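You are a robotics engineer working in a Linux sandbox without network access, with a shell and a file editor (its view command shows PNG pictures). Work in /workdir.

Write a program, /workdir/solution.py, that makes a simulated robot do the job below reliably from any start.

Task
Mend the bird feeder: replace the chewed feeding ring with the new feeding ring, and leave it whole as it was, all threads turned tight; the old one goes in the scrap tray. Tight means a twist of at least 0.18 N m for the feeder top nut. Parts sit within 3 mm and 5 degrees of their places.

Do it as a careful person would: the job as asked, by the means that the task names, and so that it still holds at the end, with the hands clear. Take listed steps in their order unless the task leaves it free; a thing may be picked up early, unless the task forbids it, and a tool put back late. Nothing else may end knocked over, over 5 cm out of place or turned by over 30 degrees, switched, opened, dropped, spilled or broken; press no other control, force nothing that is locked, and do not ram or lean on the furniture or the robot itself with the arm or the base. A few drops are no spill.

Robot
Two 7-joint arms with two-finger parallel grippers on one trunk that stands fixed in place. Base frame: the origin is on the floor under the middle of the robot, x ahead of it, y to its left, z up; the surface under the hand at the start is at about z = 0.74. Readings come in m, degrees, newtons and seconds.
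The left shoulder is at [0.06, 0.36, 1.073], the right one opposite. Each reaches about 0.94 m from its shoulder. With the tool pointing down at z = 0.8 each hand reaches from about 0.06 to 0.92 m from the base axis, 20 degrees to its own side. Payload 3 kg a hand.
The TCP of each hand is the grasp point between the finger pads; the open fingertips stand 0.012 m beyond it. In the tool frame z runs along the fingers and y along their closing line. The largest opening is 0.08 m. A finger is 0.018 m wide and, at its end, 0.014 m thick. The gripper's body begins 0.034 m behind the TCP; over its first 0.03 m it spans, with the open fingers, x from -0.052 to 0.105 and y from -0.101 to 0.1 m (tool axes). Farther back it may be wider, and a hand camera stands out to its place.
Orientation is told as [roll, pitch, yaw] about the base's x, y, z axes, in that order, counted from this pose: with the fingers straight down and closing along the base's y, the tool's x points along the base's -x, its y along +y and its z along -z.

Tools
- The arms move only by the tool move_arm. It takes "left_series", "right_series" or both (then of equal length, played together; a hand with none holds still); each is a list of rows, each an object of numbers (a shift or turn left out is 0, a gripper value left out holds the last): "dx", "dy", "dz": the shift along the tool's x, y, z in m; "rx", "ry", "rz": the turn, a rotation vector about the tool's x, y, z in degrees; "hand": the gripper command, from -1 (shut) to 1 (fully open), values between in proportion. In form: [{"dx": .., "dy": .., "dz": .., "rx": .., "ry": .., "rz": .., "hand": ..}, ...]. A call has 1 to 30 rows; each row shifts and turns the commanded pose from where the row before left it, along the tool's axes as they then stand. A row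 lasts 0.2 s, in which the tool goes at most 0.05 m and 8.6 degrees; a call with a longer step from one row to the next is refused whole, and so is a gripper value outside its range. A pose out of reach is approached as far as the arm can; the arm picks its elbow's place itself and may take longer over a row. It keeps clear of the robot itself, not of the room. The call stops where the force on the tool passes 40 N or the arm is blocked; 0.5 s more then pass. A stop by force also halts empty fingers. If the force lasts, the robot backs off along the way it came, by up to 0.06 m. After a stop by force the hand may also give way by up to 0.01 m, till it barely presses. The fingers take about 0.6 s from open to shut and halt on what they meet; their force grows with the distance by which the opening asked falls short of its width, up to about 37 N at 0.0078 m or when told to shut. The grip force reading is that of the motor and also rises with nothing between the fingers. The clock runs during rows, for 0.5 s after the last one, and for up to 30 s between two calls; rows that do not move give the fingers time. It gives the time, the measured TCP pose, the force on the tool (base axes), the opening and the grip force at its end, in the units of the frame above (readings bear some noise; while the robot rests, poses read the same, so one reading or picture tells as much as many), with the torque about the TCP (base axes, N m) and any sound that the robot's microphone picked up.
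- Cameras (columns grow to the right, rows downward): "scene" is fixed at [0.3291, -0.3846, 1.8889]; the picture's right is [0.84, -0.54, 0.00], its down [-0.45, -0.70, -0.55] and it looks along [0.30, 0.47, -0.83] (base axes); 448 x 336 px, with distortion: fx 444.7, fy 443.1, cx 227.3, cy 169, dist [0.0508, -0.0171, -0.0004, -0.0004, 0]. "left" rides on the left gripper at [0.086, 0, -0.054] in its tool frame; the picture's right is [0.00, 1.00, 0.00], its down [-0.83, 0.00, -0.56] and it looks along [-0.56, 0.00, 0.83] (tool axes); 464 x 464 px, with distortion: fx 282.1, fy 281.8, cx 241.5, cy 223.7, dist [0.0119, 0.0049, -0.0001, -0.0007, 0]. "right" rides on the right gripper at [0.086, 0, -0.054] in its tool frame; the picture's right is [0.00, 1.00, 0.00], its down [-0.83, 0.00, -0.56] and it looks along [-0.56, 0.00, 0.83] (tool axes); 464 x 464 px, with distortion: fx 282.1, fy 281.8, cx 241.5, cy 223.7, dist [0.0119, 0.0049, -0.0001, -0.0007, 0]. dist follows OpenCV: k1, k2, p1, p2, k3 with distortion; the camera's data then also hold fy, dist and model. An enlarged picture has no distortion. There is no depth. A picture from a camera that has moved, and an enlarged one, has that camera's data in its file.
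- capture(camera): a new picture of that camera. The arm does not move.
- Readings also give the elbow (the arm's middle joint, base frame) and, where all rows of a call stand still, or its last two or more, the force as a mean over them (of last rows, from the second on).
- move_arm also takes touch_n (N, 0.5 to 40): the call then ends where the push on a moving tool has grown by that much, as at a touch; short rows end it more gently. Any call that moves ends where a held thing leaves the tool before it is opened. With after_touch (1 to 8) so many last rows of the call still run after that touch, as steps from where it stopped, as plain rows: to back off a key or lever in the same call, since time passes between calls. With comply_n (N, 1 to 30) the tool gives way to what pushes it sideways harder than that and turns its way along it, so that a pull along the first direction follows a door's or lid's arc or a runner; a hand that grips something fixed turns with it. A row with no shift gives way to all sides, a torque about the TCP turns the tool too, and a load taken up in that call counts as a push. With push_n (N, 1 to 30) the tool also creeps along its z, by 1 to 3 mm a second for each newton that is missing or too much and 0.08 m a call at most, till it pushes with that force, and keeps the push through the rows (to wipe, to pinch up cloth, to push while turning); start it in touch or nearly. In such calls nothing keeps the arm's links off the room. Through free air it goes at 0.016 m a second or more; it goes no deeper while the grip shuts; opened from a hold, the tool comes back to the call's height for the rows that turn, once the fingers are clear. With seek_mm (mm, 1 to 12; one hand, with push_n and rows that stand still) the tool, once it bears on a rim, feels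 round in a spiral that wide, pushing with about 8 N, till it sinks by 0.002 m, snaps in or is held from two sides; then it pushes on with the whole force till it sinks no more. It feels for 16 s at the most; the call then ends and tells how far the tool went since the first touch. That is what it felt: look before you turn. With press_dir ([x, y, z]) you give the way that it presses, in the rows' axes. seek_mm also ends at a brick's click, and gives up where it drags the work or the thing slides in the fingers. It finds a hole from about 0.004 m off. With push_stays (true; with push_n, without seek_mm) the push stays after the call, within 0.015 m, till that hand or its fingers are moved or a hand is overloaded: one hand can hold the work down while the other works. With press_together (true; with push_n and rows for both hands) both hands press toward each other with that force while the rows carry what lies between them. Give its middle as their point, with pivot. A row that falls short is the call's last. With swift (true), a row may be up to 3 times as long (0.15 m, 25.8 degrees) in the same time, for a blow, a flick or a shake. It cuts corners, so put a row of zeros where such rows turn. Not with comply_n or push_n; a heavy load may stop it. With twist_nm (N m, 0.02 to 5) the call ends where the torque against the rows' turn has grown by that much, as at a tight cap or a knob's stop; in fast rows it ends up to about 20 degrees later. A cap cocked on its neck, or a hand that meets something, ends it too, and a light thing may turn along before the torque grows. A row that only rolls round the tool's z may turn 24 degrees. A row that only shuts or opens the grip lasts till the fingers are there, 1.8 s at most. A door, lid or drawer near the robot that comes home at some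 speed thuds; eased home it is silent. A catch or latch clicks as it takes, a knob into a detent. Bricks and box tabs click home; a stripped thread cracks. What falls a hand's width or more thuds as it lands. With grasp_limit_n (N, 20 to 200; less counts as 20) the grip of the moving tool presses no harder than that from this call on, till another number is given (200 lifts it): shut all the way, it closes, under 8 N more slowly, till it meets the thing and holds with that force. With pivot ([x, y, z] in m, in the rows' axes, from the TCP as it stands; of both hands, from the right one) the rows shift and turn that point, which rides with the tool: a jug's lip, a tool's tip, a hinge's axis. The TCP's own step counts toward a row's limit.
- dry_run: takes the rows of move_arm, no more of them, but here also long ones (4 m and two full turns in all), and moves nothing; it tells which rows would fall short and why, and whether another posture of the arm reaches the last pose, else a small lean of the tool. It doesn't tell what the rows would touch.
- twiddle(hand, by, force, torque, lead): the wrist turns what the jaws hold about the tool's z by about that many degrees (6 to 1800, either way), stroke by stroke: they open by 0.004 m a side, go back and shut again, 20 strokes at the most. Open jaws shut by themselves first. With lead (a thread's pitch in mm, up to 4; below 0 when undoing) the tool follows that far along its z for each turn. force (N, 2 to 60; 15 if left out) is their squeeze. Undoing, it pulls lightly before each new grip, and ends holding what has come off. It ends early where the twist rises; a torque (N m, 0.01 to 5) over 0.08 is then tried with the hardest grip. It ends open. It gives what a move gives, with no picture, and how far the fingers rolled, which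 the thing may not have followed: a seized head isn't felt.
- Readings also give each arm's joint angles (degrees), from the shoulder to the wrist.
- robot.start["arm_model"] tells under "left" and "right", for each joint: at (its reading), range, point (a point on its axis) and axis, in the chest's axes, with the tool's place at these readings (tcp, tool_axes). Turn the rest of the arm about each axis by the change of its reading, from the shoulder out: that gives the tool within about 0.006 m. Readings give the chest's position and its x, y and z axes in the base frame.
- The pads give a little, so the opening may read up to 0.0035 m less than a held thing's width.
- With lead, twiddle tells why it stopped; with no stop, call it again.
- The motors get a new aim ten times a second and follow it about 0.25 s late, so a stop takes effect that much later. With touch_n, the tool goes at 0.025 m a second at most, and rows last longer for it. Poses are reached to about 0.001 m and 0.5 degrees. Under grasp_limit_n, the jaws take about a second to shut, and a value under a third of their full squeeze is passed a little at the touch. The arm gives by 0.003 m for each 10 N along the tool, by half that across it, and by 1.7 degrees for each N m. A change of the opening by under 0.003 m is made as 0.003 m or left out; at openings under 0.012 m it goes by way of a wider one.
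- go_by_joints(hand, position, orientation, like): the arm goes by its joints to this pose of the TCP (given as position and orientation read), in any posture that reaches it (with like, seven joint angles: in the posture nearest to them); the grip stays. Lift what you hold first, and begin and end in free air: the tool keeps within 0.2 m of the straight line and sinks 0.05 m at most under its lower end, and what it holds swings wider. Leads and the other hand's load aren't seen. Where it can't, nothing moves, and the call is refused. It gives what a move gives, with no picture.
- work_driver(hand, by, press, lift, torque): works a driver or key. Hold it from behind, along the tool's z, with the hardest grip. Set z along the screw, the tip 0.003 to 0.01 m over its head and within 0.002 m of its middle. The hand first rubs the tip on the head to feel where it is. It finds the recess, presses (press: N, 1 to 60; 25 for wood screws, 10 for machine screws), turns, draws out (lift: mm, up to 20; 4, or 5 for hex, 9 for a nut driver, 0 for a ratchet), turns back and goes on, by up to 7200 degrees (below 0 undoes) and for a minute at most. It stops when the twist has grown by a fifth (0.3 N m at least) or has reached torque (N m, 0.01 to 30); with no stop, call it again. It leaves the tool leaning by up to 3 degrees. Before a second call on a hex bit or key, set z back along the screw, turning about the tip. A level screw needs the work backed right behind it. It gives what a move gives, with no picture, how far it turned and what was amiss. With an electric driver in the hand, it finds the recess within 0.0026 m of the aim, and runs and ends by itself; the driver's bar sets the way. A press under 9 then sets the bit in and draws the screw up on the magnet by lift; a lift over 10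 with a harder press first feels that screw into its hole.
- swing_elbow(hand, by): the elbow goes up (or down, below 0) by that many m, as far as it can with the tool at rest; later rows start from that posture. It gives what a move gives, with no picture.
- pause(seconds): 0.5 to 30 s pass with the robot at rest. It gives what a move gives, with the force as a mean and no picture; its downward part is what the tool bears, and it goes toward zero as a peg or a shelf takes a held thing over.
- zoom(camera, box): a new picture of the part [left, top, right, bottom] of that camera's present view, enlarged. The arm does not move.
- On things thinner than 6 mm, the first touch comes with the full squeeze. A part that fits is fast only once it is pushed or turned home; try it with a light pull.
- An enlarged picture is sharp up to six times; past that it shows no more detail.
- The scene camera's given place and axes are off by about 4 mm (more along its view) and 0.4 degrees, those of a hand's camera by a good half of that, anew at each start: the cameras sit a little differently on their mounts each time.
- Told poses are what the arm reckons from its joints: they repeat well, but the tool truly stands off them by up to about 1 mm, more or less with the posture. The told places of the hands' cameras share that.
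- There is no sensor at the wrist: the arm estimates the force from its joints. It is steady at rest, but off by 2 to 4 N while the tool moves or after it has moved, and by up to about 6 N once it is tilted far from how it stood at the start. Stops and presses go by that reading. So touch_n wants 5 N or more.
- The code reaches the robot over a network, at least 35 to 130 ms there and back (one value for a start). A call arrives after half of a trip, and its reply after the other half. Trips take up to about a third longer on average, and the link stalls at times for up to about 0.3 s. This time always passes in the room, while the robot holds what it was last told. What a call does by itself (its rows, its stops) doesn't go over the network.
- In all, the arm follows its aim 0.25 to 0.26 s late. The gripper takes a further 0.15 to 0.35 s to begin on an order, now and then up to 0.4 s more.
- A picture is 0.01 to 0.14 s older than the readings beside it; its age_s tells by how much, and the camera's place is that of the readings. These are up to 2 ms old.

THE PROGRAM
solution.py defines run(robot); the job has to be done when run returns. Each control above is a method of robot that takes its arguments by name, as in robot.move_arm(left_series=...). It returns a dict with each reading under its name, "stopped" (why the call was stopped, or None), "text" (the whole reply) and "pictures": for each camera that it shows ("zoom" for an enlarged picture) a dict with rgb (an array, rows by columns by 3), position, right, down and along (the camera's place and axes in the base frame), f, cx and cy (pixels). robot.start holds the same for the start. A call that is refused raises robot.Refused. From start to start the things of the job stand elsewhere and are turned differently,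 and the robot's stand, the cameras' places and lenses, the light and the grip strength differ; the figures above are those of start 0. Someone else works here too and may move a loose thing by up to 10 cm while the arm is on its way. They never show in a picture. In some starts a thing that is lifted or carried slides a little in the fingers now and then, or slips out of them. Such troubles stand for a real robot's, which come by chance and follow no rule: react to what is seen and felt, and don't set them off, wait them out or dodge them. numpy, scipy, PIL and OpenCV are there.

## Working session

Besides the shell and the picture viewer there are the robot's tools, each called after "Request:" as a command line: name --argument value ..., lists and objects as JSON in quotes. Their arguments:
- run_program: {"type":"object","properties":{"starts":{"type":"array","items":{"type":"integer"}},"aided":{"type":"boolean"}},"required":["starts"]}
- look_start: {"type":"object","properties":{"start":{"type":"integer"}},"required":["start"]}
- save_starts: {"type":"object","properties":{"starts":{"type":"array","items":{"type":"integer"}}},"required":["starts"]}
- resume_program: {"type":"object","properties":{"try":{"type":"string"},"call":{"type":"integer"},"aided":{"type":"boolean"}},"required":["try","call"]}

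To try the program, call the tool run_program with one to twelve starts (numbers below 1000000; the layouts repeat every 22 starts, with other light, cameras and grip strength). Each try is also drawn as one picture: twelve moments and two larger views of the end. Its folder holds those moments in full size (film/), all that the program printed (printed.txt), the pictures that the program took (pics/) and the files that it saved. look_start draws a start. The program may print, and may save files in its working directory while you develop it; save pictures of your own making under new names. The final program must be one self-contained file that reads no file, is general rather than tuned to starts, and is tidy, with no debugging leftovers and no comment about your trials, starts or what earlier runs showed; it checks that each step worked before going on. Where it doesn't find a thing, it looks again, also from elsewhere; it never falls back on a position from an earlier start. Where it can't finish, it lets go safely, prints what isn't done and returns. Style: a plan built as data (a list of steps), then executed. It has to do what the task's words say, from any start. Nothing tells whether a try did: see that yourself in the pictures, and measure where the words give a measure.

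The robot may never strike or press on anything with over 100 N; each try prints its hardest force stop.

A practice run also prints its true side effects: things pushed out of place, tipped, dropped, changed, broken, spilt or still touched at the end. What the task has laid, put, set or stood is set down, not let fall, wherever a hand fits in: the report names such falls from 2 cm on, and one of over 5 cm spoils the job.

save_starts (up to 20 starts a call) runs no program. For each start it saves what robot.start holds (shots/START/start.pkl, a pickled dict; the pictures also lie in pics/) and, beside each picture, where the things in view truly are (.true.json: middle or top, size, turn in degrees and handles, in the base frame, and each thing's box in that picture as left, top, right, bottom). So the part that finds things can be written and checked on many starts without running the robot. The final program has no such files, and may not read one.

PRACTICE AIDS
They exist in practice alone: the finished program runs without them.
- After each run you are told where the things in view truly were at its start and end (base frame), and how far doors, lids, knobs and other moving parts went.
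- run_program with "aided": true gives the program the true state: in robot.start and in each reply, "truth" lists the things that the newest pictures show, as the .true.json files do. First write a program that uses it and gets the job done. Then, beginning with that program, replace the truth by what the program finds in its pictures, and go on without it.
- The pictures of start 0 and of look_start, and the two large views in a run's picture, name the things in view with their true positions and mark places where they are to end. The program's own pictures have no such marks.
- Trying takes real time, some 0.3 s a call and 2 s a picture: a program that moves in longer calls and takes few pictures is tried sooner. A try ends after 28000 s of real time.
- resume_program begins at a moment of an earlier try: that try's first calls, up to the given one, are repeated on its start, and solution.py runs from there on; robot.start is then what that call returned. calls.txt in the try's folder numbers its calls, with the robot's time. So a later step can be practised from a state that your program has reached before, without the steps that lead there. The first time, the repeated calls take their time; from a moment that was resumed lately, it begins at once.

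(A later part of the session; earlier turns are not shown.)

View /workdir/dev/scenes0.png

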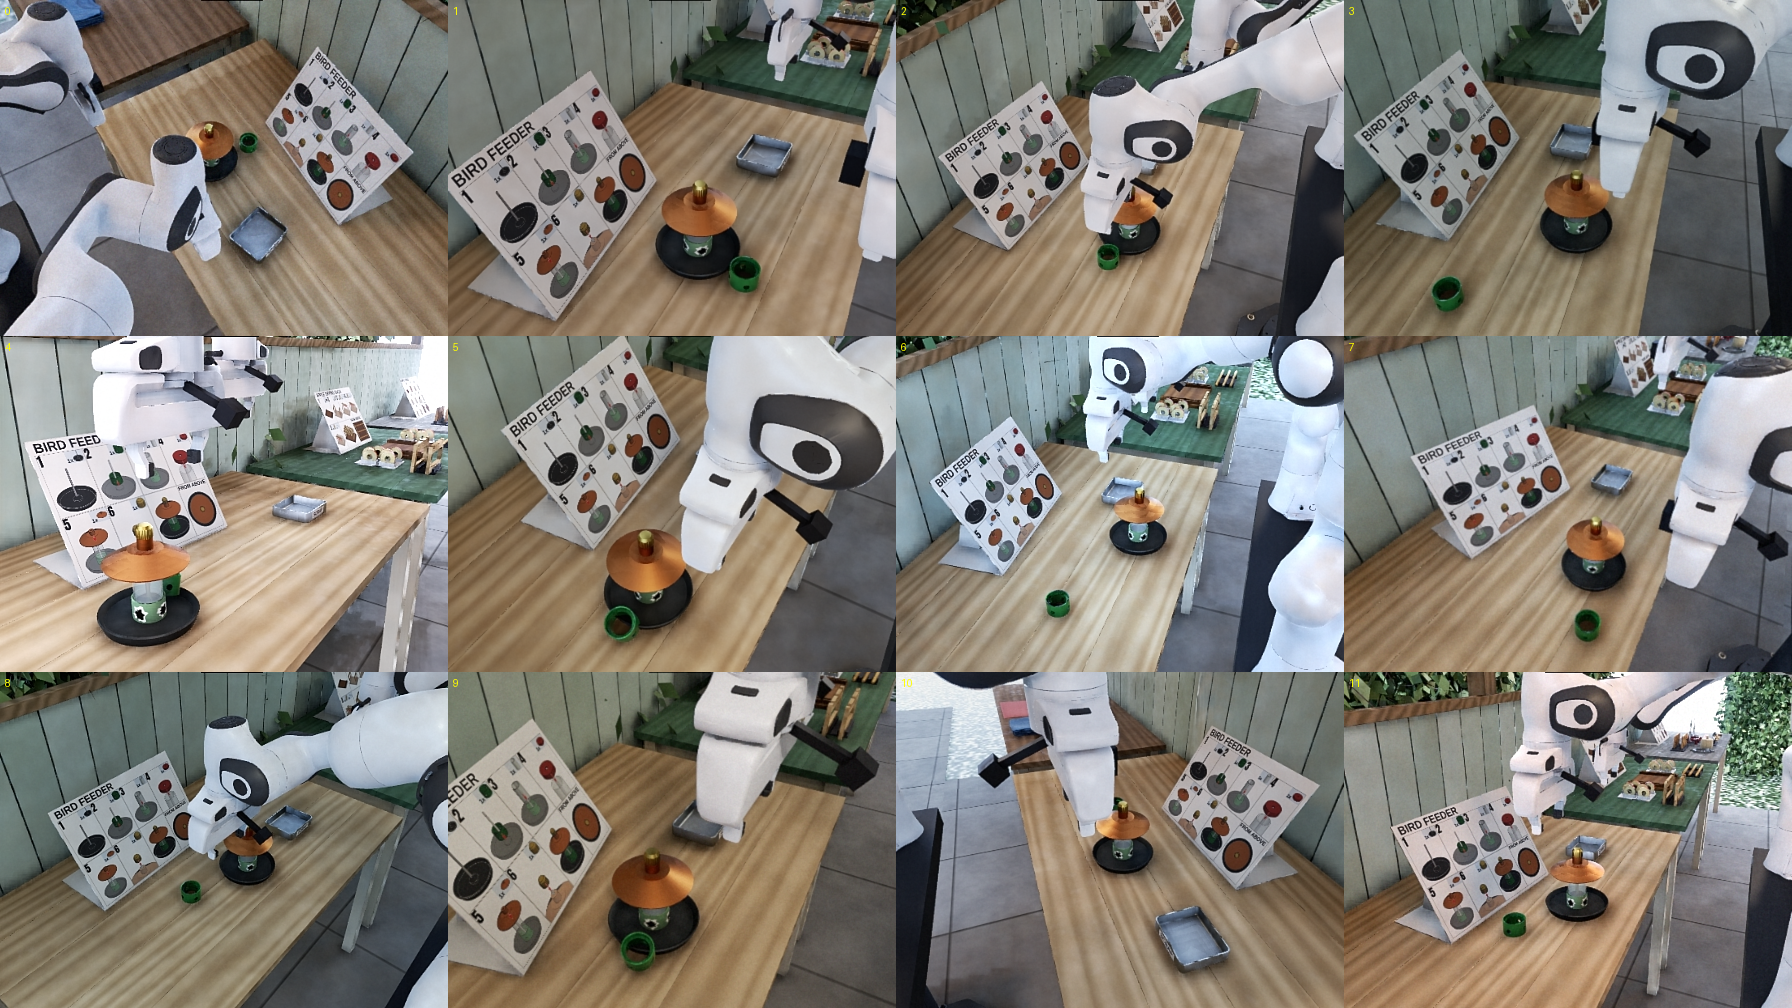

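View /workdir/dev/scenes1.png

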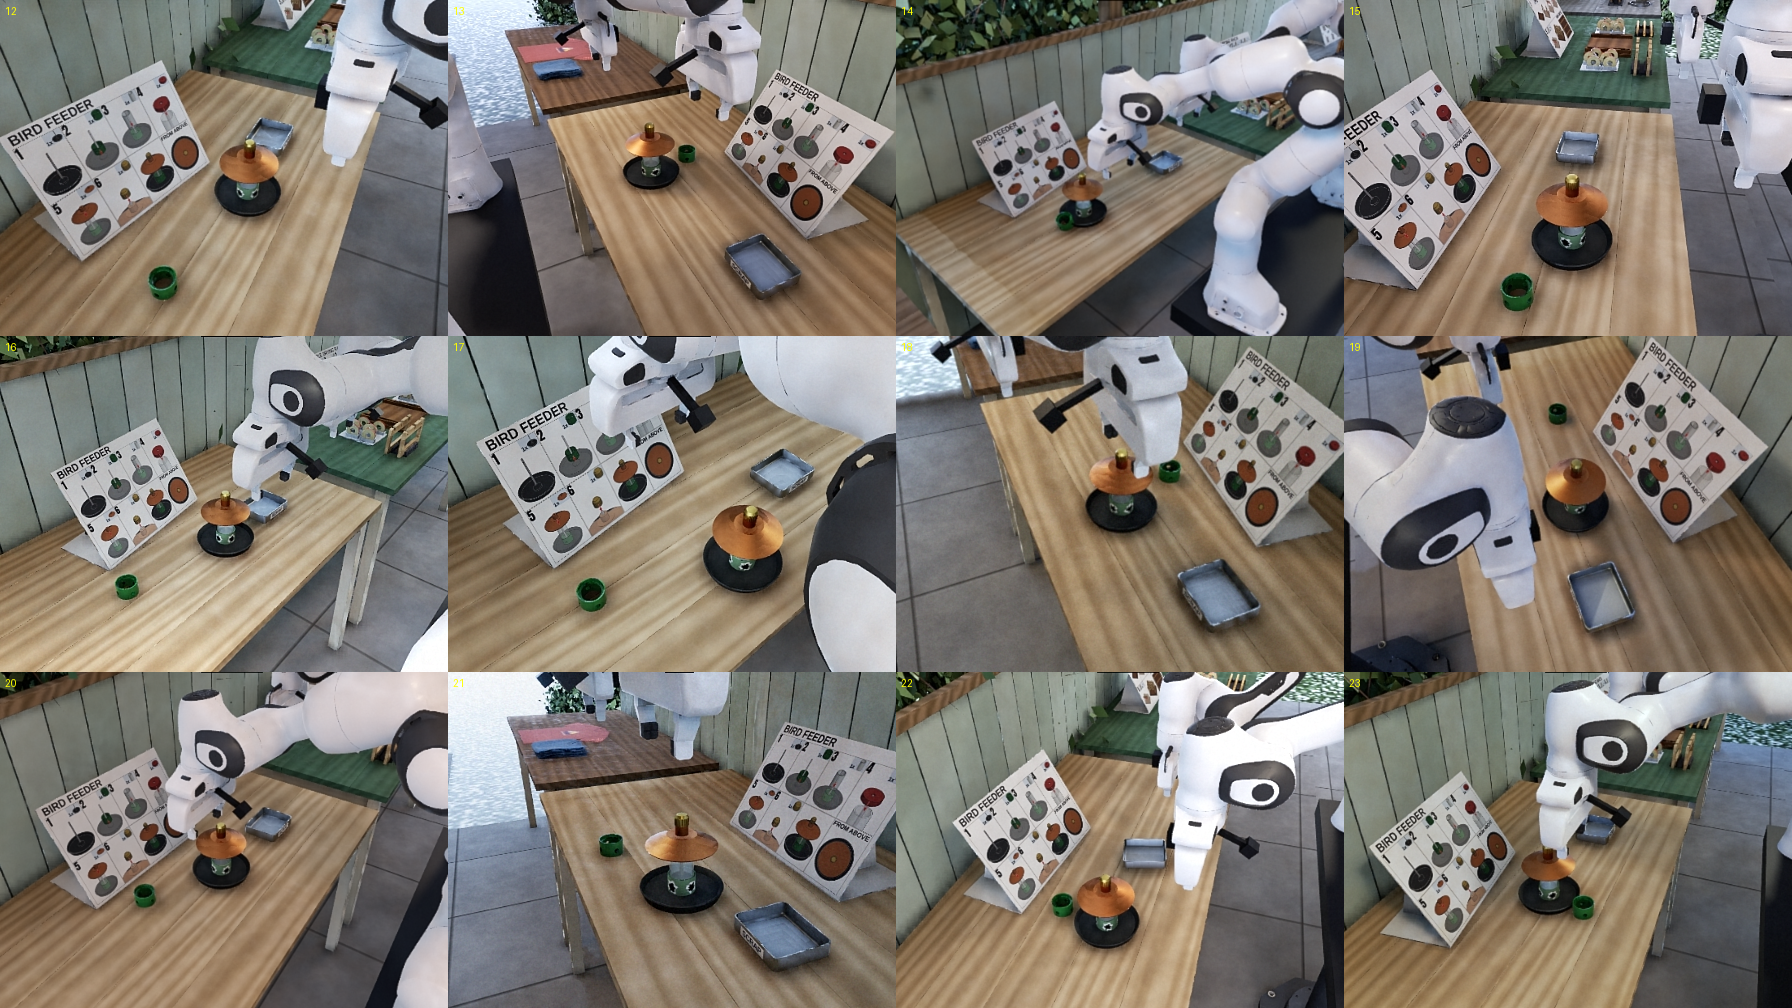

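```bash
cd /workdir; cat > solution.py <<'EOF'
import numpy as np
from PIL import Image
def proj(p, X):
    d=np.array(X)-p['position']
    z=d@p['along']
    return p['cx']+p['f']*(d@p['right'])/z, p['cy']+p['fy']*(d@p['down'])/z, z
def run(robot):
    print([m for m in dir(robot) if not m.startswith('__')])
    print(robot.start.keys())
    tr={t['name']:t for t in robot.start['truth']} if isinstance(robot.start['truth'],list) else robot.start['truth']
    print(robot.start['truth'])
    p=robot.start['pictures']['scene']
    for box in ([0,70,215,320],[0,100,110,260],[100,70,210,200],[50,180,160,310],[130,130,210,230],[200,170,320,300]):
        r=robot.zoom(camera='scene',box=box)
        z=r['pictures']['zoom']
        print({a:(b if a!='rgb' else b.shape) for a,b in z.items()}, r['clock'] if 'clock' in r else None, r.keys())
    print(r['text'])
EOF
```

```text
(no output)
```

Request:
run_program --starts '[1]' --aided true

```text
start 1: the program ran to its end; ended at 1 s after 6 calls; force stops 0; side effects: none; picture: runs/003_start1/film.png
truly, at the start (base frame, m): bird feeder dish middle [0.718, 0.135, 0.821], turned -45.0 degrees; new feeding ring middle [0.607, 0.166, 0.758], turned -62.0 degrees; seed tube middle [0.718, 0.135, 0.816], turned -45.0 degrees; feeder roof middle [0.718, 0.135, 0.868], turned -45.0 degrees; feeder top nut middle [0.718, 0.135, 0.902], turned -45.0 degrees; chewed feeding ring middle [0.718, 0.135, 0.766], turned -45.0 degrees; feeder scrap top [0.7, -0.23, 0.744], turned -90.0 degrees; scrap tray middle [0.7, -0.23, 0.755], turned -90.0 degrees
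truly, at the end (base frame, m): bird feeder dish middle [0.718, 0.135, 0.821], turned -45.0 degrees; new feeding ring middle [0.607, 0.166, 0.758], turned -62.0 degrees; seed tube middle [0.718, 0.135, 0.816], turned -45.0 degrees; feeder roof middle [0.718, 0.135, 0.868], turned -45.0 degrees; feeder top nut middle [0.718, 0.135, 0.902], turned -45.0 degrees; chewed feeding ring middle [0.718, 0.135, 0.766], turned -45.0 degrees; feeder scrap top [0.7, -0.23, 0.744], turned -90.0 degrees; scrap tray middle [0.7, -0.23, 0.755], turned -90.0 degrees
: -45.0, 'tilt': 0, 'foot_top_z': [0.748, 0.784]}, {'name': 'feeder scrap', 'top': [0.7, -0.23, 0.744], 'size': [0.124, 0.104], 'yaw': -90.0}, {'name': 'scrap tray', 'centre': [0.7, -0.23, 0.755], 'size': [0.13, 0.11, 0.03], 'yaw': -90.0, 'tilt': 0, 'foot_top_z': [0.74, 0.77]}]
{'position': array([0.4658, 0.7099, 1.4107]), 'right': array([-0.8852, -0.4652,  0.    ]), 'down': array([-0.2802,  0.5333, -0.7981]), 'along': array([ 0.3713, -0.7065, -0.6025]), 'f': 592.4, 'cx': 301.7, 'cy': 131.8, 'age_s': 0.079, 'rgb': (333, 448, 3)} None dict_keys(['stopped', 'text', '1.33 times; it has an f, cx and cy of its own', 'truth', 'pictures'])
{'position': array([0.4658, 0.7099, 1.4107]), 'right': array([-0.8852, -0.4652,  0.    ]), 'down': array([-0.2802,  0.5333, -0.7981]), 'along': array([ 0.3713, -0.7065, -0.6025]), 'f': 926.4, 'cx': 472.0, 'cy': 143.3, 'age_s': 0.092, 'rgb': (333, 448, 3)} None dict_keys(['stopped', 'text', '2.08 times; it has an f, cx and cy of its own', 'truth', 'pictures'])
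{'position': array([0.4658, 0.7099, 1.4107]), 'right': array([-0.8852, -0.4652,  0.    ]), 'down': array([-0.2802,  0.5333, -0.7981]), 'along': array([ 0.3713, -0.7065, -0.6025]), 'f': 1137.3, 'cx': 408.0, 'cy': 253.3, 'age_s': 0.059, 'rgb': (333, 448, 3)} None dict_keys(['stopped', 'text', '2.56 times; it has an f, cx and cy of its own', 'truth', 'pictures'])
{'position': array([0.4658, 0.7099, 1.4107]), 'right': array([-0.8852, -0.4652,  0.    ]), 'down': array([-0.2802,  0.5333, -0.7981]), 'along': array([ 0.3713, -0.7065, -0.6025]), 'f': 1140.8, 'cx': 535.3, 'cy': -28.3, 'age_s': 0.086, 'rgb': (333, 448, 3)} None dict_keys(['stopped', 'text', '2.57 times; it has an f, cx and cy of its own', 'truth', 'pictures'])
{'position': array([0.4658, 0.7099, 1.4107]), 'right': array([-0.8852, -0.4652,  0.    ]), 'down': array([-0.2802,  0.5333, -0.7981]), 'along': array([ 0.3713, -0.7065, -0.6025]), 'f': 1476.0, 'cx': 413.7, 'cy': 129.7, 'age_s': 0.063, 'rgb': (333, 448, 3)} None dict_keys(['stopped', 'text', '3.32 times; it has an f, cx and cy of its own', 'truth', 'pictures'])
{'position': array([0.4658, 0.7099, 1.4107]), 'right': array([-0.8852, -0.4652,  0.    ]), 'down': array([-0.2802,  0.5333, -0.7981]), 'along': array([ 0.3713, -0.7065, -0.6025]), 'f': 1138.7, 'cx': 140.4, 'cy': -2.6, 'age_s': 0.087, 'rgb': (333, 448, 3)} None dict_keys(['stopped', 'text', '2.56 times; it has an f, cx and cy of its own', 'truth', 'pictures'])
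2.56 times; it has an f, cx and cy of its own
```

```bash
cd /workdir; ls runs/003_start1 runs/003_start1/pics; head -c 1500 runs/003_start1/printed.txt; cat runs/003_start1/calls.txt; cat > dev/mont.py <<'EOF'
import sys
from PIL import Image, ImageDraw
def mont(files,out,cols=3,scale=1.0):
    ims=[Image.open(f).convert('RGB') for f in files]
    ims=[i.resize((int(i.width*scale),int(i.height*scale)),Image.LANCZOS) for i in ims]
    w=max(i.width for i in ims);h=max(i.height for i in ims)
    rows=(len(ims)+cols-1)//cols
    W=Image.new('RGB',(w*cols,h*rows))
    for k,(i,f) in enumerate(zip(ims,files)):
        ImageDraw.Draw(i).text((3,3),'/'.join(f.split('/')[-3:]).replace('/pics',''),fill=(255,255,0))
        W.paste(i,(w*(k%cols),h*(k//cols)))
    W.save(out)
if __name__=='__main__':
    mont(sys.argv[4:],sys.argv[1],int(sys.argv[2]),float(sys.argv[3]))
EOF
python3 dev/mont.py dev/m.png 3 1.3 runs/003_start1/pics/*zoom*.png
```

```text
runs/003_start1:
calls.txt
film
film.png
pics
printed.txt
solution.py

runs/003_start1/pics:
000_left.json
000_left.png
000_right.json
000_right.png
000_scene.json
000_scene.png
001_zoom.json
001_zoom.png
002_zoom.json
002_zoom.png
003_zoom.json
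003_zoom.png
004_zoom.json
004_zoom.png
005_zoom.json
005_zoom.png
006_zoom.json
006_zoom.png
['Refused', '_answer', '_n', 'start']
dict_keys(['stopped', 'text', 'clock', 'left_position', 'left_orientation', 'left_contact_force', 'left_wrist_torque', 'left_gripper_width', 'left_grip_force', 'left_joint angles', 'left_elbow', 'right_position', 'right_orientation', 'right_contact_force', 'right_wrist_torque', 'right_gripper_width', 'right_grip_force', 'right_joint angles', 'right_elbow', 'chest position', 'chest axes', 'truth', 'pictures', 'arm_model'])
[{'name': 'bird feeder dish', 'centre': [0.718, 0.135, 0.821], 'size': [0.166, 0.17, 0.161], 'yaw': -45.0, 'tilt': 0, 'foot_top_z': [0.74, 0.901]}, {'name': 'new feeding ring', 'centre': [0.607, 0.166, 0.758], 'size': [0.055, 0.055, 0.036], 'yaw': -62.0, 'tilt': 0, 'foot_top_z': [0.74, 0.776]}, {'name': 'seed tube', 'centre': [0.718, 0.135, 0.816], 'size': [0.047, 0.047, 0.08], 'yaw': -45.0, 'tilt': 0, 'foot_top_z': [0.776, 0.856]}, {'name': 'feeder roof', 'centre': [0.718, 0.135, 0.868], 'size': [0.137, 0.137, 0.044], 'yaw': -45.0, 'tilt': 0, 'foot_top_z': [0.846, 0.89]}, {'name': 'feeder top nut', 'centre': [0.718, 0.135, 0.902], 'size': [0.028, 0.028, 0.024], 'yaw': -45.0, 'tilt': 0, 'foot_top_z': [0.89, 0.914]}, {'name': 'chewed feeding ring', 'centre': [0.718, 0.135, 0.766], 'size': [0.055, 0.055, 0.036], 'yaw': -45.0, 'tilt': 0, 'foot_top_z': [0.748, 0.784]}, {'name': 'feeder scrap', 'top': [0.7, -0.23, 0.744], 'size': [0.124, 0.104], 'yaw': -90.0}, {'name': 'scrap tray', 'centre': [0.7, -0.23, 0.755], 'size': [0.11 0.1 s zoom
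2 0.2 s zoom
3 0.3 s zoom
4 0.4 s zoom
5 0.5 s zoom
6 0.6 s zoom
```

View /workdir/dev/m.png

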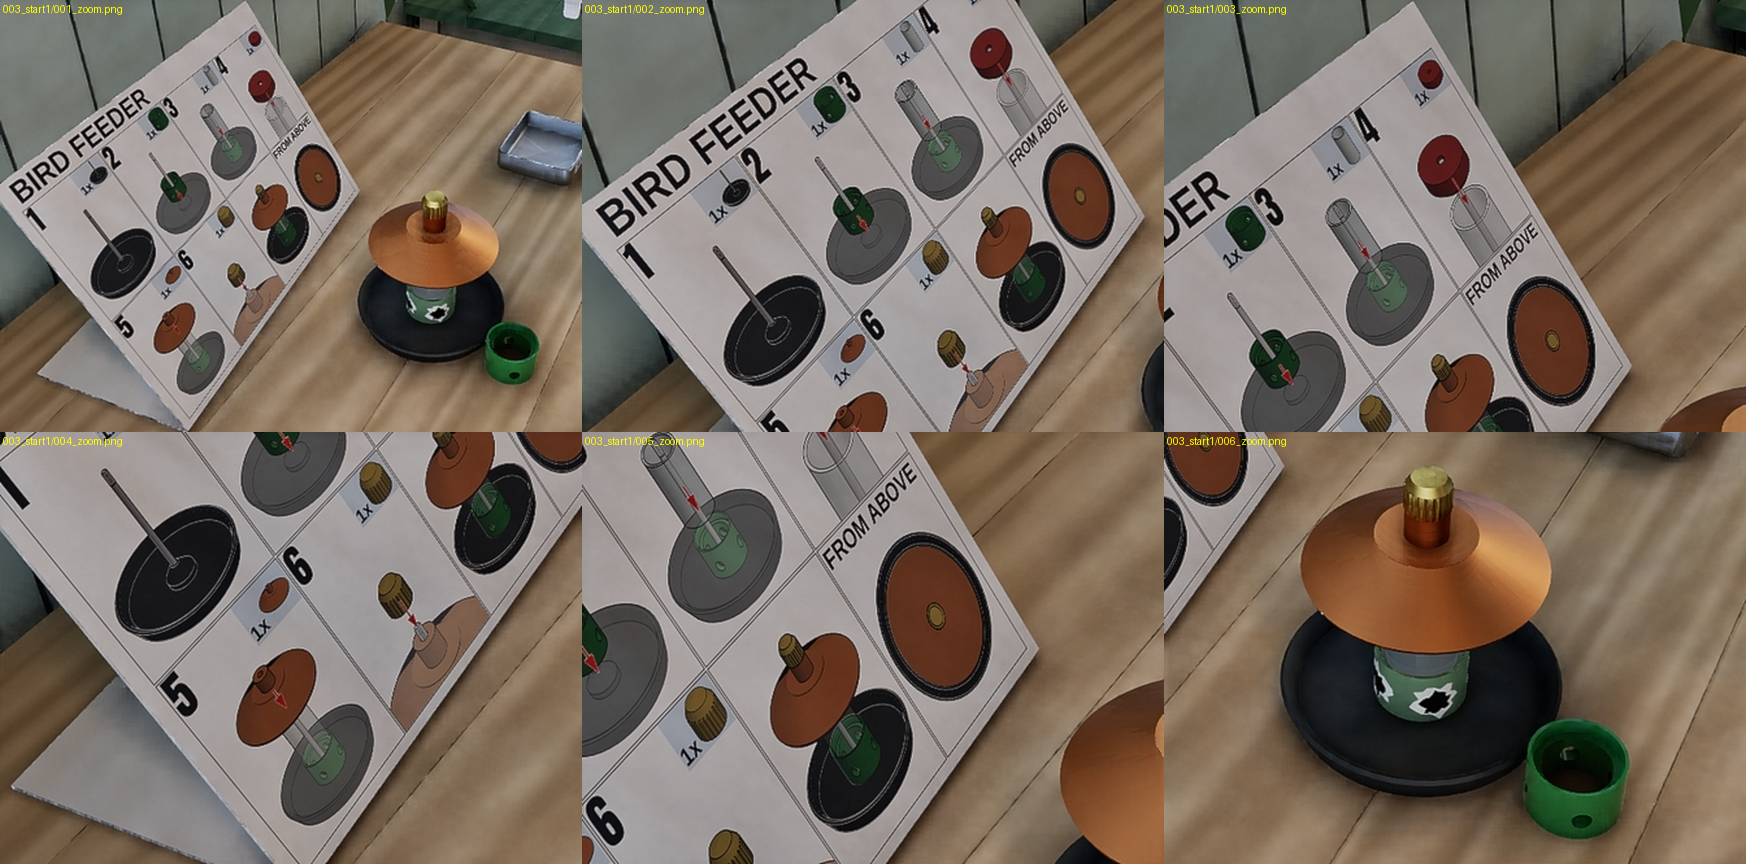

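```bash
cd /workdir; cat > dev/lib.py <<'EOF'
import numpy as np, cv2
from scipy.spatial.transform import Rotation as Rot
np.set_printoptions(precision=4,suppress=True,linewidth=200)
R0=np.diag([-1.,1.,-1.])
def rpy2R(o): return Rot.from_euler('xyz',o,degrees=True).as_matrix()@R0
def R2rpy(R): return Rot.from_matrix(R@R0).as_euler('xyz',degrees=True)
def toolR(yaw,tilt=0):
    "tilt>0: camera side goes up"
    return Rot.from_euler('z',yaw,degrees=True).as_matrix()@Rot.from_euler('y',tilt,degrees=True).as_matrix()@R0
def proj(p,X):
    d=np.array(X)-p['position']; z=d@p['along']
    return p['cx']+p['f']*(d@p['right'])/z, p['cy']+p.get('fy',p['f'])*(d@p['down'])/z, z
class Dev:
    def __init__(s,robot):
        s.robot=robot; s.r=dict(robot.start); s.truth={}; s.upd(robot.start)
    def upd(s,r):
        s.last=r
        for k,v in r.items():
            if k not in('pictures','truth'): s.r[k]=v
        for t in r.get('truth',[]) or []: s.truth[t['name']]=t
        return r
    def pose(s,h): return np.array(s.r[h+'_position']),rpy2R(s.r[h+'_orientation'])
    def show(s,h,tag=''):
        r=s.r
        print(tag,'t=%.1f'%r['clock'],h,r[h+'_position'],r[h+'_orientation'],'F',r[h+'_contact_force'],'T',r[h+'_wrist_torque'],'w',r[h+'_gripper_width'],r[h+'_grip_force'],'q',r[h+'_joint angles'],'STOP:%s'%s.last['stopped'] if s.last.get('stopped') else '')
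    def rows(s,p0,Ra,p1,Rb,step=0.04,ang=8.0):
        rv=Rot.from_matrix(Ra.T@Rb).as_rotvec()
        n=int(max(1,np.ceil(np.linalg.norm(p1-p0)/step),np.ceil(np.degrees(np.linalg.norm(rv))/ang)))
        out=[];R=Ra
        for i in range(n):
            d=R.T@(p1-p0)/n; r=np.degrees(rv)/n
            out.append(dict(dx=float(d[0]),dy=float(d[1]),dz=float(d[2]),rx=float(r[0]),ry=float(r[1]),rz=float(r[2])))
            R=R@Rot.from_rotvec(rv/n).as_matrix()
        return out
    def call(s,h,rows,**kw):
        return s.upd(s.robot.move_arm(**{h+'_series':rows},**kw))
    def go(s,h,p,R=None,step=0.04,ang=8.0,hand=None,**kw):
        p0,Ra=s.pose(h); R=Ra if R is None else R
        rows=s.rows(p0,Ra,np.array(p,float),R,step,ang)
        if hand is not None: rows[0]['hand']=hand
        for i in range(0,len(rows),30):
            r=s.call(h,rows[i:i+30],**kw)
            if r['stopped']: break
        s.show(h,'go %s'%np.array(p))
        return r
    def grip(s,h,v,**kw):
        r=s.call(h,[dict(hand=v)],**kw); s.show(h,'grip'); return r
    def cap(s,c):
        return s.upd(s.robot.capture(camera=c))['pictures'][c]
    def zoom(s,c,pic,X,size):
        u,v,z=proj(pic,X); h=size/z*pic['f']/2
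        H,W=pic['rgb'].shape[:2]
        box=[int(max(0,u-h)),int(max(0,v-h)),int(min(W,u+h)),int(min(H,v+h))]
        return s.upd(s.robot.zoom(camera=c,box=box))['pictures']['zoom']
    def tell(s,*names):
        for n,t in s.truth.items():
            if not names or any(a in n for a in names): print('   ',n,t.get('centre'),t['size'],'yaw',t['yaw'],'tilt',t.get('tilt'),t.get('foot_top_z'))
def extra(r):
    return [l for l in r['text'].split('\n') if not l.startswith(('left_','right_','chest','clock'))]
EOF
cat > dev/mk.sh <<'EOF'
#!/bin/bash
cat /workdir/dev/lib.py "$@" > /workdir/solution.py
EOF
chmod +x dev/mk.sh
cat > dev/e1.py <<'EOF'
def run(robot):
    d=Dev(robot); d.tell()
    c=np.array(d.truth['feeder top nut']['centre'])
    h='left'
    r=d.go(h,c+[0,0,0.08],toolR(0)); print(r['text'],r['pictures'].keys())
    d.go(h,c+[0,0,0.08],toolR(0))
    p=d.cap(h); d.zoom(h,p,c,0.06)
    d.go(h,c+[0,0,0.04],toolR(0),hand=0.2)
    p=d.cap(h); d.zoom(h,p,c,0.06)
    d.go(h,c+[0,0,0.003],toolR(0),step=0.01)
    p=d.cap(h)
    r=d.upd(robot.twiddle(hand=h,by=-360,force=30,lead=-2)); print(r['text']); d.show(h)
    p=d.cap(h); d.cap('scene'); d.tell()
EOF
dev/mk.sh dev/e1.py
```

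```text
(no output)
```

Request:
run_program --starts '[20]' --aided true

```text
start 20: the program ran to its end; ended at 48 s after 12 calls; force stops 0; side effects: none; picture: runs/004_start20/film.png
truly, at the start (base frame, m): bird feeder dish middle [0.665, 0.083, 0.821], turned -114.0 degrees; new feeding ring middle [0.775, 0.295, 0.758], turned -99.0 degrees; seed tube middle [0.665, 0.083, 0.816], turned -114.0 degrees; feeder roof middle [0.665, 0.083, 0.868], turned -114.0 degrees; feeder top nut middle [0.665, 0.083, 0.902], turned -114.0 degrees; chewed feeding ring middle [0.665, 0.083, 0.766], turned -114.0 degrees; feeder scrap top [0.65, -0.18, 0.744], turned -90.0 degrees; scrap tray middle [0.65, -0.18, 0.755], turned -90.0 degrees; bird feeder leaflet middle [0.945, 0.178, 0.873], turned -93.0 degrees
truly, at the end (base frame, m): bird feeder dish middle [0.665, 0.083, 0.821], turned -114.0 degrees; new feeding ring middle [0.775, 0.295, 0.758], turned -99.0 degrees; seed tube middle [0.665, 0.083, 0.816], turned -114.0 degrees; feeder roof middle [0.665, 0.083, 0.868], turned -114.0 degrees; feeder top nut middle [0.665, 0.083, 0.903], turned -113.0 degrees; chewed feeding ring middle [0.665, 0.083, 0.766], turned -114.0 degrees; feeder scrap top [0.65, -0.18, 0.744], turned -90.0 degrees; bird feeder leaflet middle [0.945, 0.178, 0.873], turned -93.0 degrees; scrap tray middle [0.65, -0.18, 0.755], turned -90.0 degrees
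 allow a turn about the tool's z of: [260.0, -100.0]
chest position: [-0.0001, 0.0002, 1.0727]
chest axes: [[1.0, 0.0, 0.0001], [0.0, 1.0, -0.0002], [-0.0001, 0.0002, 1.0]] dict_keys([])
go [0.665 0.083 0.982] t=2.5 left [0.665, 0.0832, 0.9829] [0.0, 0.0, 0.0] F [0.1, 0.8, -0.2] T [-0.13, -0.03, -0.11] w 0.08 0.0 q [17.5, 25.3, 8.2, 97.1, -4.1, 57.9, 27.1] 
go [0.665 0.083 0.942] t=3.6 left [0.6651, 0.0837, 0.9423] [0.0, 0.0, 0.0] F [0.2, 0.6, 0.8] T [0.01, 0.1, -0.05] w 0.048 0.0 q [17.6, 28.1, 7.9, 99.0, -4.7, 53.2, 27.4] 
go [0.665 0.083 0.905] t=5.1 left [0.6649, 0.0823, 0.9047] [0.0, 0.0, 0.0] F [0.1, 0.2, 0.6] T [-0.05, -0.02, -0.07] w 0.048 0.0 q [18.0, 31.3, 7.5, 99.9, -5.2, 49.2, 27.8] 
clock: 48.0
left_position: [0.6652, 0.0825, 0.906]
left_orientation: [0.1, -0.1, -0.4]
left_contact_force: [-0.2, 0.6, -0.3]
left_mean force: [-0.09, 0.55, -0.23]
left_wrist_torque: [-0.12, 0.01, -0.08]
left_gripper_width: 0.0402
left_grip_force: 0.0
left_joint angles: [21.6, 31.0, 3.4, 99.9, -2.5, 49.2, 25.8]
left_elbow: [0.275, 0.269, 1.302]
right_position: [0.6547, -0.2455, 1.0871]
right_orientation: [-0.1, -0.1, 0.2]
right_contact_force: [0.3, -1.0, -0.8]
right_mean force: [0.29, -0.93, -0.83]
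right_wrist_torque: [0.13, 0.11, 0.06]
right_gripper_width: 0.08
right_grip_force: 0.1
right_joint angles: [6.2, 9.3, 5.0, 104.3, -1.1, 66.4, 11.4]
right_elbow: [0.1911, -0.339, 1.3719]
chest position: [-0.0, 0.0, 1.0727]
chest axes: [[1.0, 0.0, 0.0], [0.0, 1.0, 0.0], [0.0, 0.0, 1.0]]
fingers rolled: -360.0
strokes: 4
 t=48.0 left [0.6652, 0.0825, 0.906] [0.1, -0.1, -0.4] F [-0.2, 0.6, -0.3] T [-0.12, 0.01, -0.08] w 0.0402 0.0 q [21.6, 31.0, 3.4, 99.9, -2.5, 49.2, 25.8] 
    bird feeder dish [0.665, 0.083, 0.821] [0.166, 0.17, 0.161] yaw -114.0 tilt 0 [0.74, 0.901]
    new feeding ring [0.775, 0.295, 0.758] [0.055, 0.055, 0.036] yaw -99.0 tilt 0 [0.74, 0.776]
    seed tube [0.665, 0.083, 0.816] [0.047, 0.047, 0.08] yaw -114.0 tilt 0 [0.776, 0.856]
    feeder roof [0.665, 0.083, 0.868] [0.137, 0.137, 0.044] yaw -114.0 tilt 0 [0.846, 0.89]
    feeder top nut [0.665, 0.083, 0.903] [0.028, 0.028, 0.024] yaw -113.0 tilt 0 [0.891, 0.915]
    chewed feeding ring [0.665, 0.083, 0.766] [0.055, 0.055, 0.036] yaw -114.0 tilt 0 [0.748, 0.784]
    feeder scrap None [0.124, 0.104] yaw -90.0 tilt None None
    scrap tray [0.65, -0.18, 0.755] [0.13, 0.11, 0.03] yaw -90.0 tilt 0 [0.74, 0.77]
    bird feeder leaflet [0.945, 0.178, 0.873] [0.42, 0.193, 0.265] yaw -93.0 tilt 0 [0.74, 1.005]
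```

```bash
cd /workdir; sed -n 10,42p runs/004_start20/printed.txt | cut -c1-250; cat runs/004_start20/calls.txt; ls runs/004_start20/pics/*.png; python3 dev/mont.py dev/m.png 4 1 $(ls runs/004_start20/pics/*.png | tail -n +4)
```

```text
go [0.665 0.083 0.982] t=1.8 left [0.6653, 0.0829, 0.9815] [0.1, 0.1, 0.0] F [0.5, -0.2, 0.1] T [0.04, 0.04, -0.05] w 0.08 0.0 q [17.5, 25.5, 8.2, 96.9, -4.2, 58.1, 27.2] 
clock: 1.8
left_position: [0.6653, 0.0829, 0.9815]
left_orientation: [0.1, 0.1, 0.0]
left_contact_force: [0.5, -0.2, 0.1]
left_wrist_torque: [0.04, 0.04, -0.05]
left_gripper_width: 0.08
left_grip_force: 0.0
left_joint angles: [17.5, 25.5, 8.2, 96.9, -4.2, 58.1, 27.2]
left_elbow: [0.256, 0.2858, 1.323]
right_position: [0.6547, -0.2455, 1.0873]
right_orientation: [-0.2, -0.1, 0.2]
right_contact_force: [1.8, 1.2, 0.0]
right_wrist_torque: [-0.07, 0.23, 0.01]
right_gripper_width: 0.08
right_grip_force: 0.1
right_joint angles: [6.2, 9.3, 5.0, 104.2, -1.1, 66.4, 11.4]
right_elbow: [0.1911, -0.3391, 1.3718]
left joints allow a turn about the tool's z of: [260.0, -100.0]
chest position: [-0.0001, 0.0002, 1.0727]
chest axes: [[1.0, 0.0, 0.0001], [0.0, 1.0, -0.0002], [-0.0001, 0.0002, 1.0]] dict_keys([])
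go [0.665 0.083 0.982] t=2.5 left [0.665, 0.0832, 0.9829] [0.0, 0.0, 0.0] F [0.1, 0.8, -0.2] T [-0.13, -0.03, -0.11] w 0.08 0.0 q [17.5, 25.3, 8.2, 97.1, -4.1, 57.9, 27.1] 
go [0.665 0.083 0.942] t=3.6 left [0.6651, 0.0837, 0.9423] [0.0, 0.0, 0.0] F [0.2, 0.6, 0.8] T [0.01, 0.1, -0.05] w 0.048 0.0 q [17.6, 28.1, 7.9, 99.0, -4.7, 53.2, 27.4] 
go [0.665 0.083 0.905] t=5.1 left [0.6649, 0.0823, 0.9047] [0.0, 0.0, 0.0] F [0.1, 0.2, 0.6] T [-0.05, -0.02, -0.07] w 0.048 0.0 q [18.0, 31.3, 7.5, 99.9, -5.2, 49.2, 27.8] 
clock: 48.0
left_position: [0.6652, 0.0825, 0.906]
left_orientation: [0.1, -0.1, -0.4]
left_contact_force: [-0.2, 0.6, -0.3]
left_mean force: [-0.09, 0.55, -0.23]
left_wrist_torque: [-0.12, 0.01, -0.08]
left_gripper_width: 0.0402
left_grip_force: 0.0
left_joint angles: [21.6, 31.0, 3.4, 99.9, -2.5, 49.2, 25.8]
1 1.8 s move_arm
2 2.5 s move_arm
3 2.6 s capture
4 2.6 s zoom
5 3.6 s move_arm
6 3.6 s capture
7 3.7 s zoom
8 5.1 s move_arm
9 5.1 s capture
10 48.0 s twiddle
11 48.1 s capture
12 48.1 s capture
runs/004_start20/pics/000_left.png
runs/004_start20/pics/000_right.png
runs/004_start20/pics/000_scene.png
runs/004_start20/pics/003_left.png
runs/004_start20/pics/004_zoom.png
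runs/004_start20/pics/006_left.png
runs/004_start20/pics/007_zoom.png
runs/004_start20/pics/010_left.png
runs/004_start20/pics/013_left.png
runs/004_start20/pics/014_scene.png
```

View /workdir/dev/m.png

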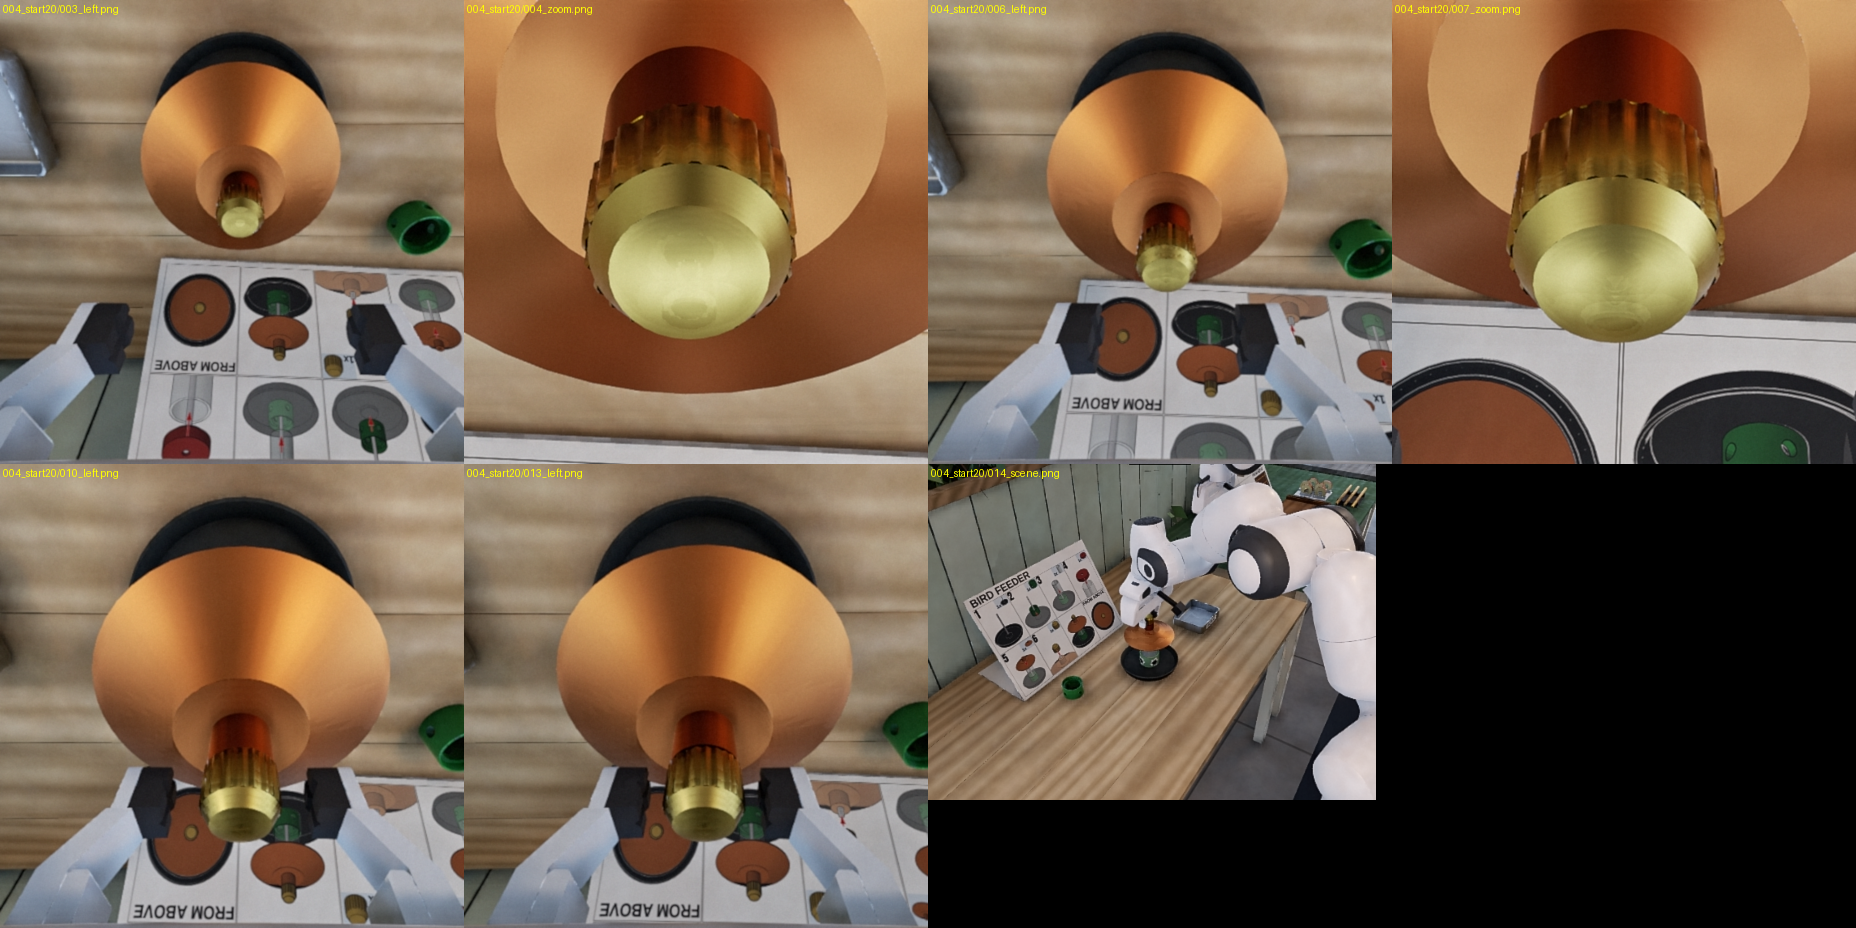

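```bash
cd /workdir; cat > dev/e2.py <<'EOF'
def run(robot):
    d=Dev(robot); h='left'
    d.cap(h)
    for i in range(4):
        r=d.upd(robot.twiddle(hand=h,by=-900,force=30,lead=-1.25)); print(extra(r)); d.show(h)
        p=d.cap(h); d.tell('nut','dish')
        if r[h+'_gripper_width']<0.03: break
    p0,R=d.pose(h)
    d.go(h,p0+[0,0,0.03],R,step=0.01)
    p=d.cap(h); d.zoom(h,p,p0+[0,0,0.005],0.07); d.tell()
EOF
dev/mk.sh dev/e2.py
```

```text
(no output)
```

Request:
resume_program --try "runs/004_start20" --call 12 --aided true

```text
start 20: the program ran to its end; ended at 239 s after 10 calls; force stops 0; side effects: feeder nut is still touched; picture: runs/005_start20/film.png
truly, at the start (base frame, m): bird feeder dish middle [0.665, 0.083, 0.821], turned -114.0 degrees; new feeding ring middle [0.775, 0.295, 0.758], turned -99.0 degrees; seed tube middle [0.665, 0.083, 0.816], turned -114.0 degrees; feeder roof middle [0.665, 0.083, 0.868], turned -114.0 degrees; feeder top nut middle [0.665, 0.083, 0.902], turned -114.0 degrees; chewed feeding ring middle [0.665, 0.083, 0.766], turned -114.0 degrees; feeder scrap top [0.65, -0.18, 0.744], turned -90.0 degrees; scrap tray middle [0.65, -0.18, 0.755], turned -90.0 degrees; bird feeder leaflet middle [0.945, 0.178, 0.873], turned -93.0 degrees
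truly, at the end (base frame, m): bird feeder dish middle [0.661, 0.086, 0.821], turned -46.0 degrees; new feeding ring middle [0.775, 0.295, 0.758], turned -99.0 degrees; seed tube middle [0.661, 0.086, 0.816], turned -46.0 degrees; feeder roof middle [0.661, 0.086, 0.868], turned -47.0 degrees; feeder top nut middle [0.661, 0.086, 0.946], turned 129.0 degrees; chewed feeding ring middle [0.661, 0.086, 0.766], turned -46.0 degrees; feeder scrap top [0.65, -0.18, 0.744], turned -90.0 degrees; bird feeder leaflet middle [0.945, 0.178, 0.873], turned -93.0 degrees; scrap tray middle [0.65, -0.18, 0.755], turned -90.0 degrees
['fingers rolled: -820.0', 'strokes: 6']
 t=111.6 left [0.665, 0.0819, 0.9087] [0.2, 0.1, 100.1] F [0.6, 0.1, 0.1] T [-0.05, 0.1, -0.14] w 0.0394 0.1 q [35.9, 31.4, -12.7, 99.6, 8.9, 50.1, 119.3] 
    bird feeder dish [0.665, 0.083, 0.821] [0.166, 0.17, 0.161] yaw -114.0 tilt 0 [0.74, 0.901]
    feeder top nut [0.665, 0.083, 0.906] [0.028, 0.028, 0.024] yaw -12.0 tilt 0 [0.894, 0.918]
['fingers rolled: -900.0', 'strokes: 6']
 t=187.2 left [0.6637, 0.0827, 0.912] [-0.5, 0.4, 100.4] F [-0.4, 0.5, 1.2] T [-0.17, -0.05, 0.0] w 0.0394 0.0 q [36.8, 30.7, -13.7, 100.6, 9.2, 49.2, 119.4] 
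    bird feeder dish [0.664, 0.083, 0.821] [0.166, 0.17, 0.161] yaw -114.0 tilt 0 [0.74, 0.901]
    feeder top nut [0.664, 0.083, 0.909] [0.028, 0.028, 0.024] yaw 169.0 tilt 0 [0.897, 0.921]
['fingers rolled: -360.0', 'strokes: 6', 'stopped: it has come off its thread and is still held']
 t=237.0 left [0.66, 0.0882, 0.9178] [-0.5, 0.8, 112.9] F [-0.4, 0.6, -1.8] T [-0.08, -0.06, -0.15] w 0.0257 41.0 q [60.9, 36.5, -42.1, 101.1, 30.0, 53.2, 119.1] STOP:it has come off its thread and is still held
    bird feeder dish [0.661, 0.086, 0.821] [0.166, 0.17, 0.161] yaw -46.0 tilt 0 [0.74, 0.901]
    feeder top nut [0.661, 0.086, 0.915] [0.028, 0.028, 0.024] yaw 129.0 tilt 1 [0.903, 0.927]
go [0.66   0.0882 0.9478] t=238.5 left [0.6602, 0.0879, 0.9486] [-0.5, 0.8, 112.9] F [0.5, -0.3, -1.0] T [-0.03, 0.05, -0.12] w 0.0257 40.3 q [64.4, 35.4, -47.0, 100.0, 30.5, 57.1, 118.8] 
    bird feeder dish [0.661, 0.086, 0.821] [0.166, 0.17, 0.161] yaw -46.0 tilt 0 [0.74, 0.901]
    new feeding ring [0.775, 0.295, 0.758] [0.055, 0.055, 0.036] yaw -99.0 tilt 0 [0.74, 0.776]
    seed tube [0.661, 0.086, 0.816] [0.047, 0.047, 0.08] yaw -46.0 tilt 0 [0.776, 0.856]
    feeder roof [0.661, 0.086, 0.868] [0.137, 0.137, 0.044] yaw -47.0 tilt 0 [0.846, 0.89]
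    feeder top nut [0.661, 0.086, 0.945] [0.028, 0.028, 0.024] yaw 129.0 tilt 1 [0.933, 0.958]
    chewed feeding ring [0.661, 0.086, 0.766] [0.055, 0.055, 0.036] yaw -46.0 tilt 0 [0.748, 0.784]
    feeder scrap None [0.124, 0.104] yaw -90.0 tilt None None
    bird feeder leaflet [0.945, 0.178, 0.873] [0.42, 0.193, 0.265] yaw -93.0 tilt 0 [0.74, 1.005]
    scrap tray [0.65, -0.18, 0.755] [0.13, 0.11, 0.03] yaw -90.0 tilt 0 [0.74, 0.77]
```

```bash
cd /workdir; cat runs/005_start20/calls.txt | tail -12; python3 dev/mont.py dev/m.png 3 1 $(ls runs/005_start20/pics/*.png | tail -n 6)
```

```text
11 48.1 s capture
12 48.1 s capture
13 48.2 s capture
14 111.6 s twiddle
15 111.7 s capture
16 187.2 s twiddle
17 187.3 s capture
18 237.0 s twiddle
19 237.1 s capture
20 238.5 s move_arm
21 238.5 s capture
22 238.6 s zoom
```

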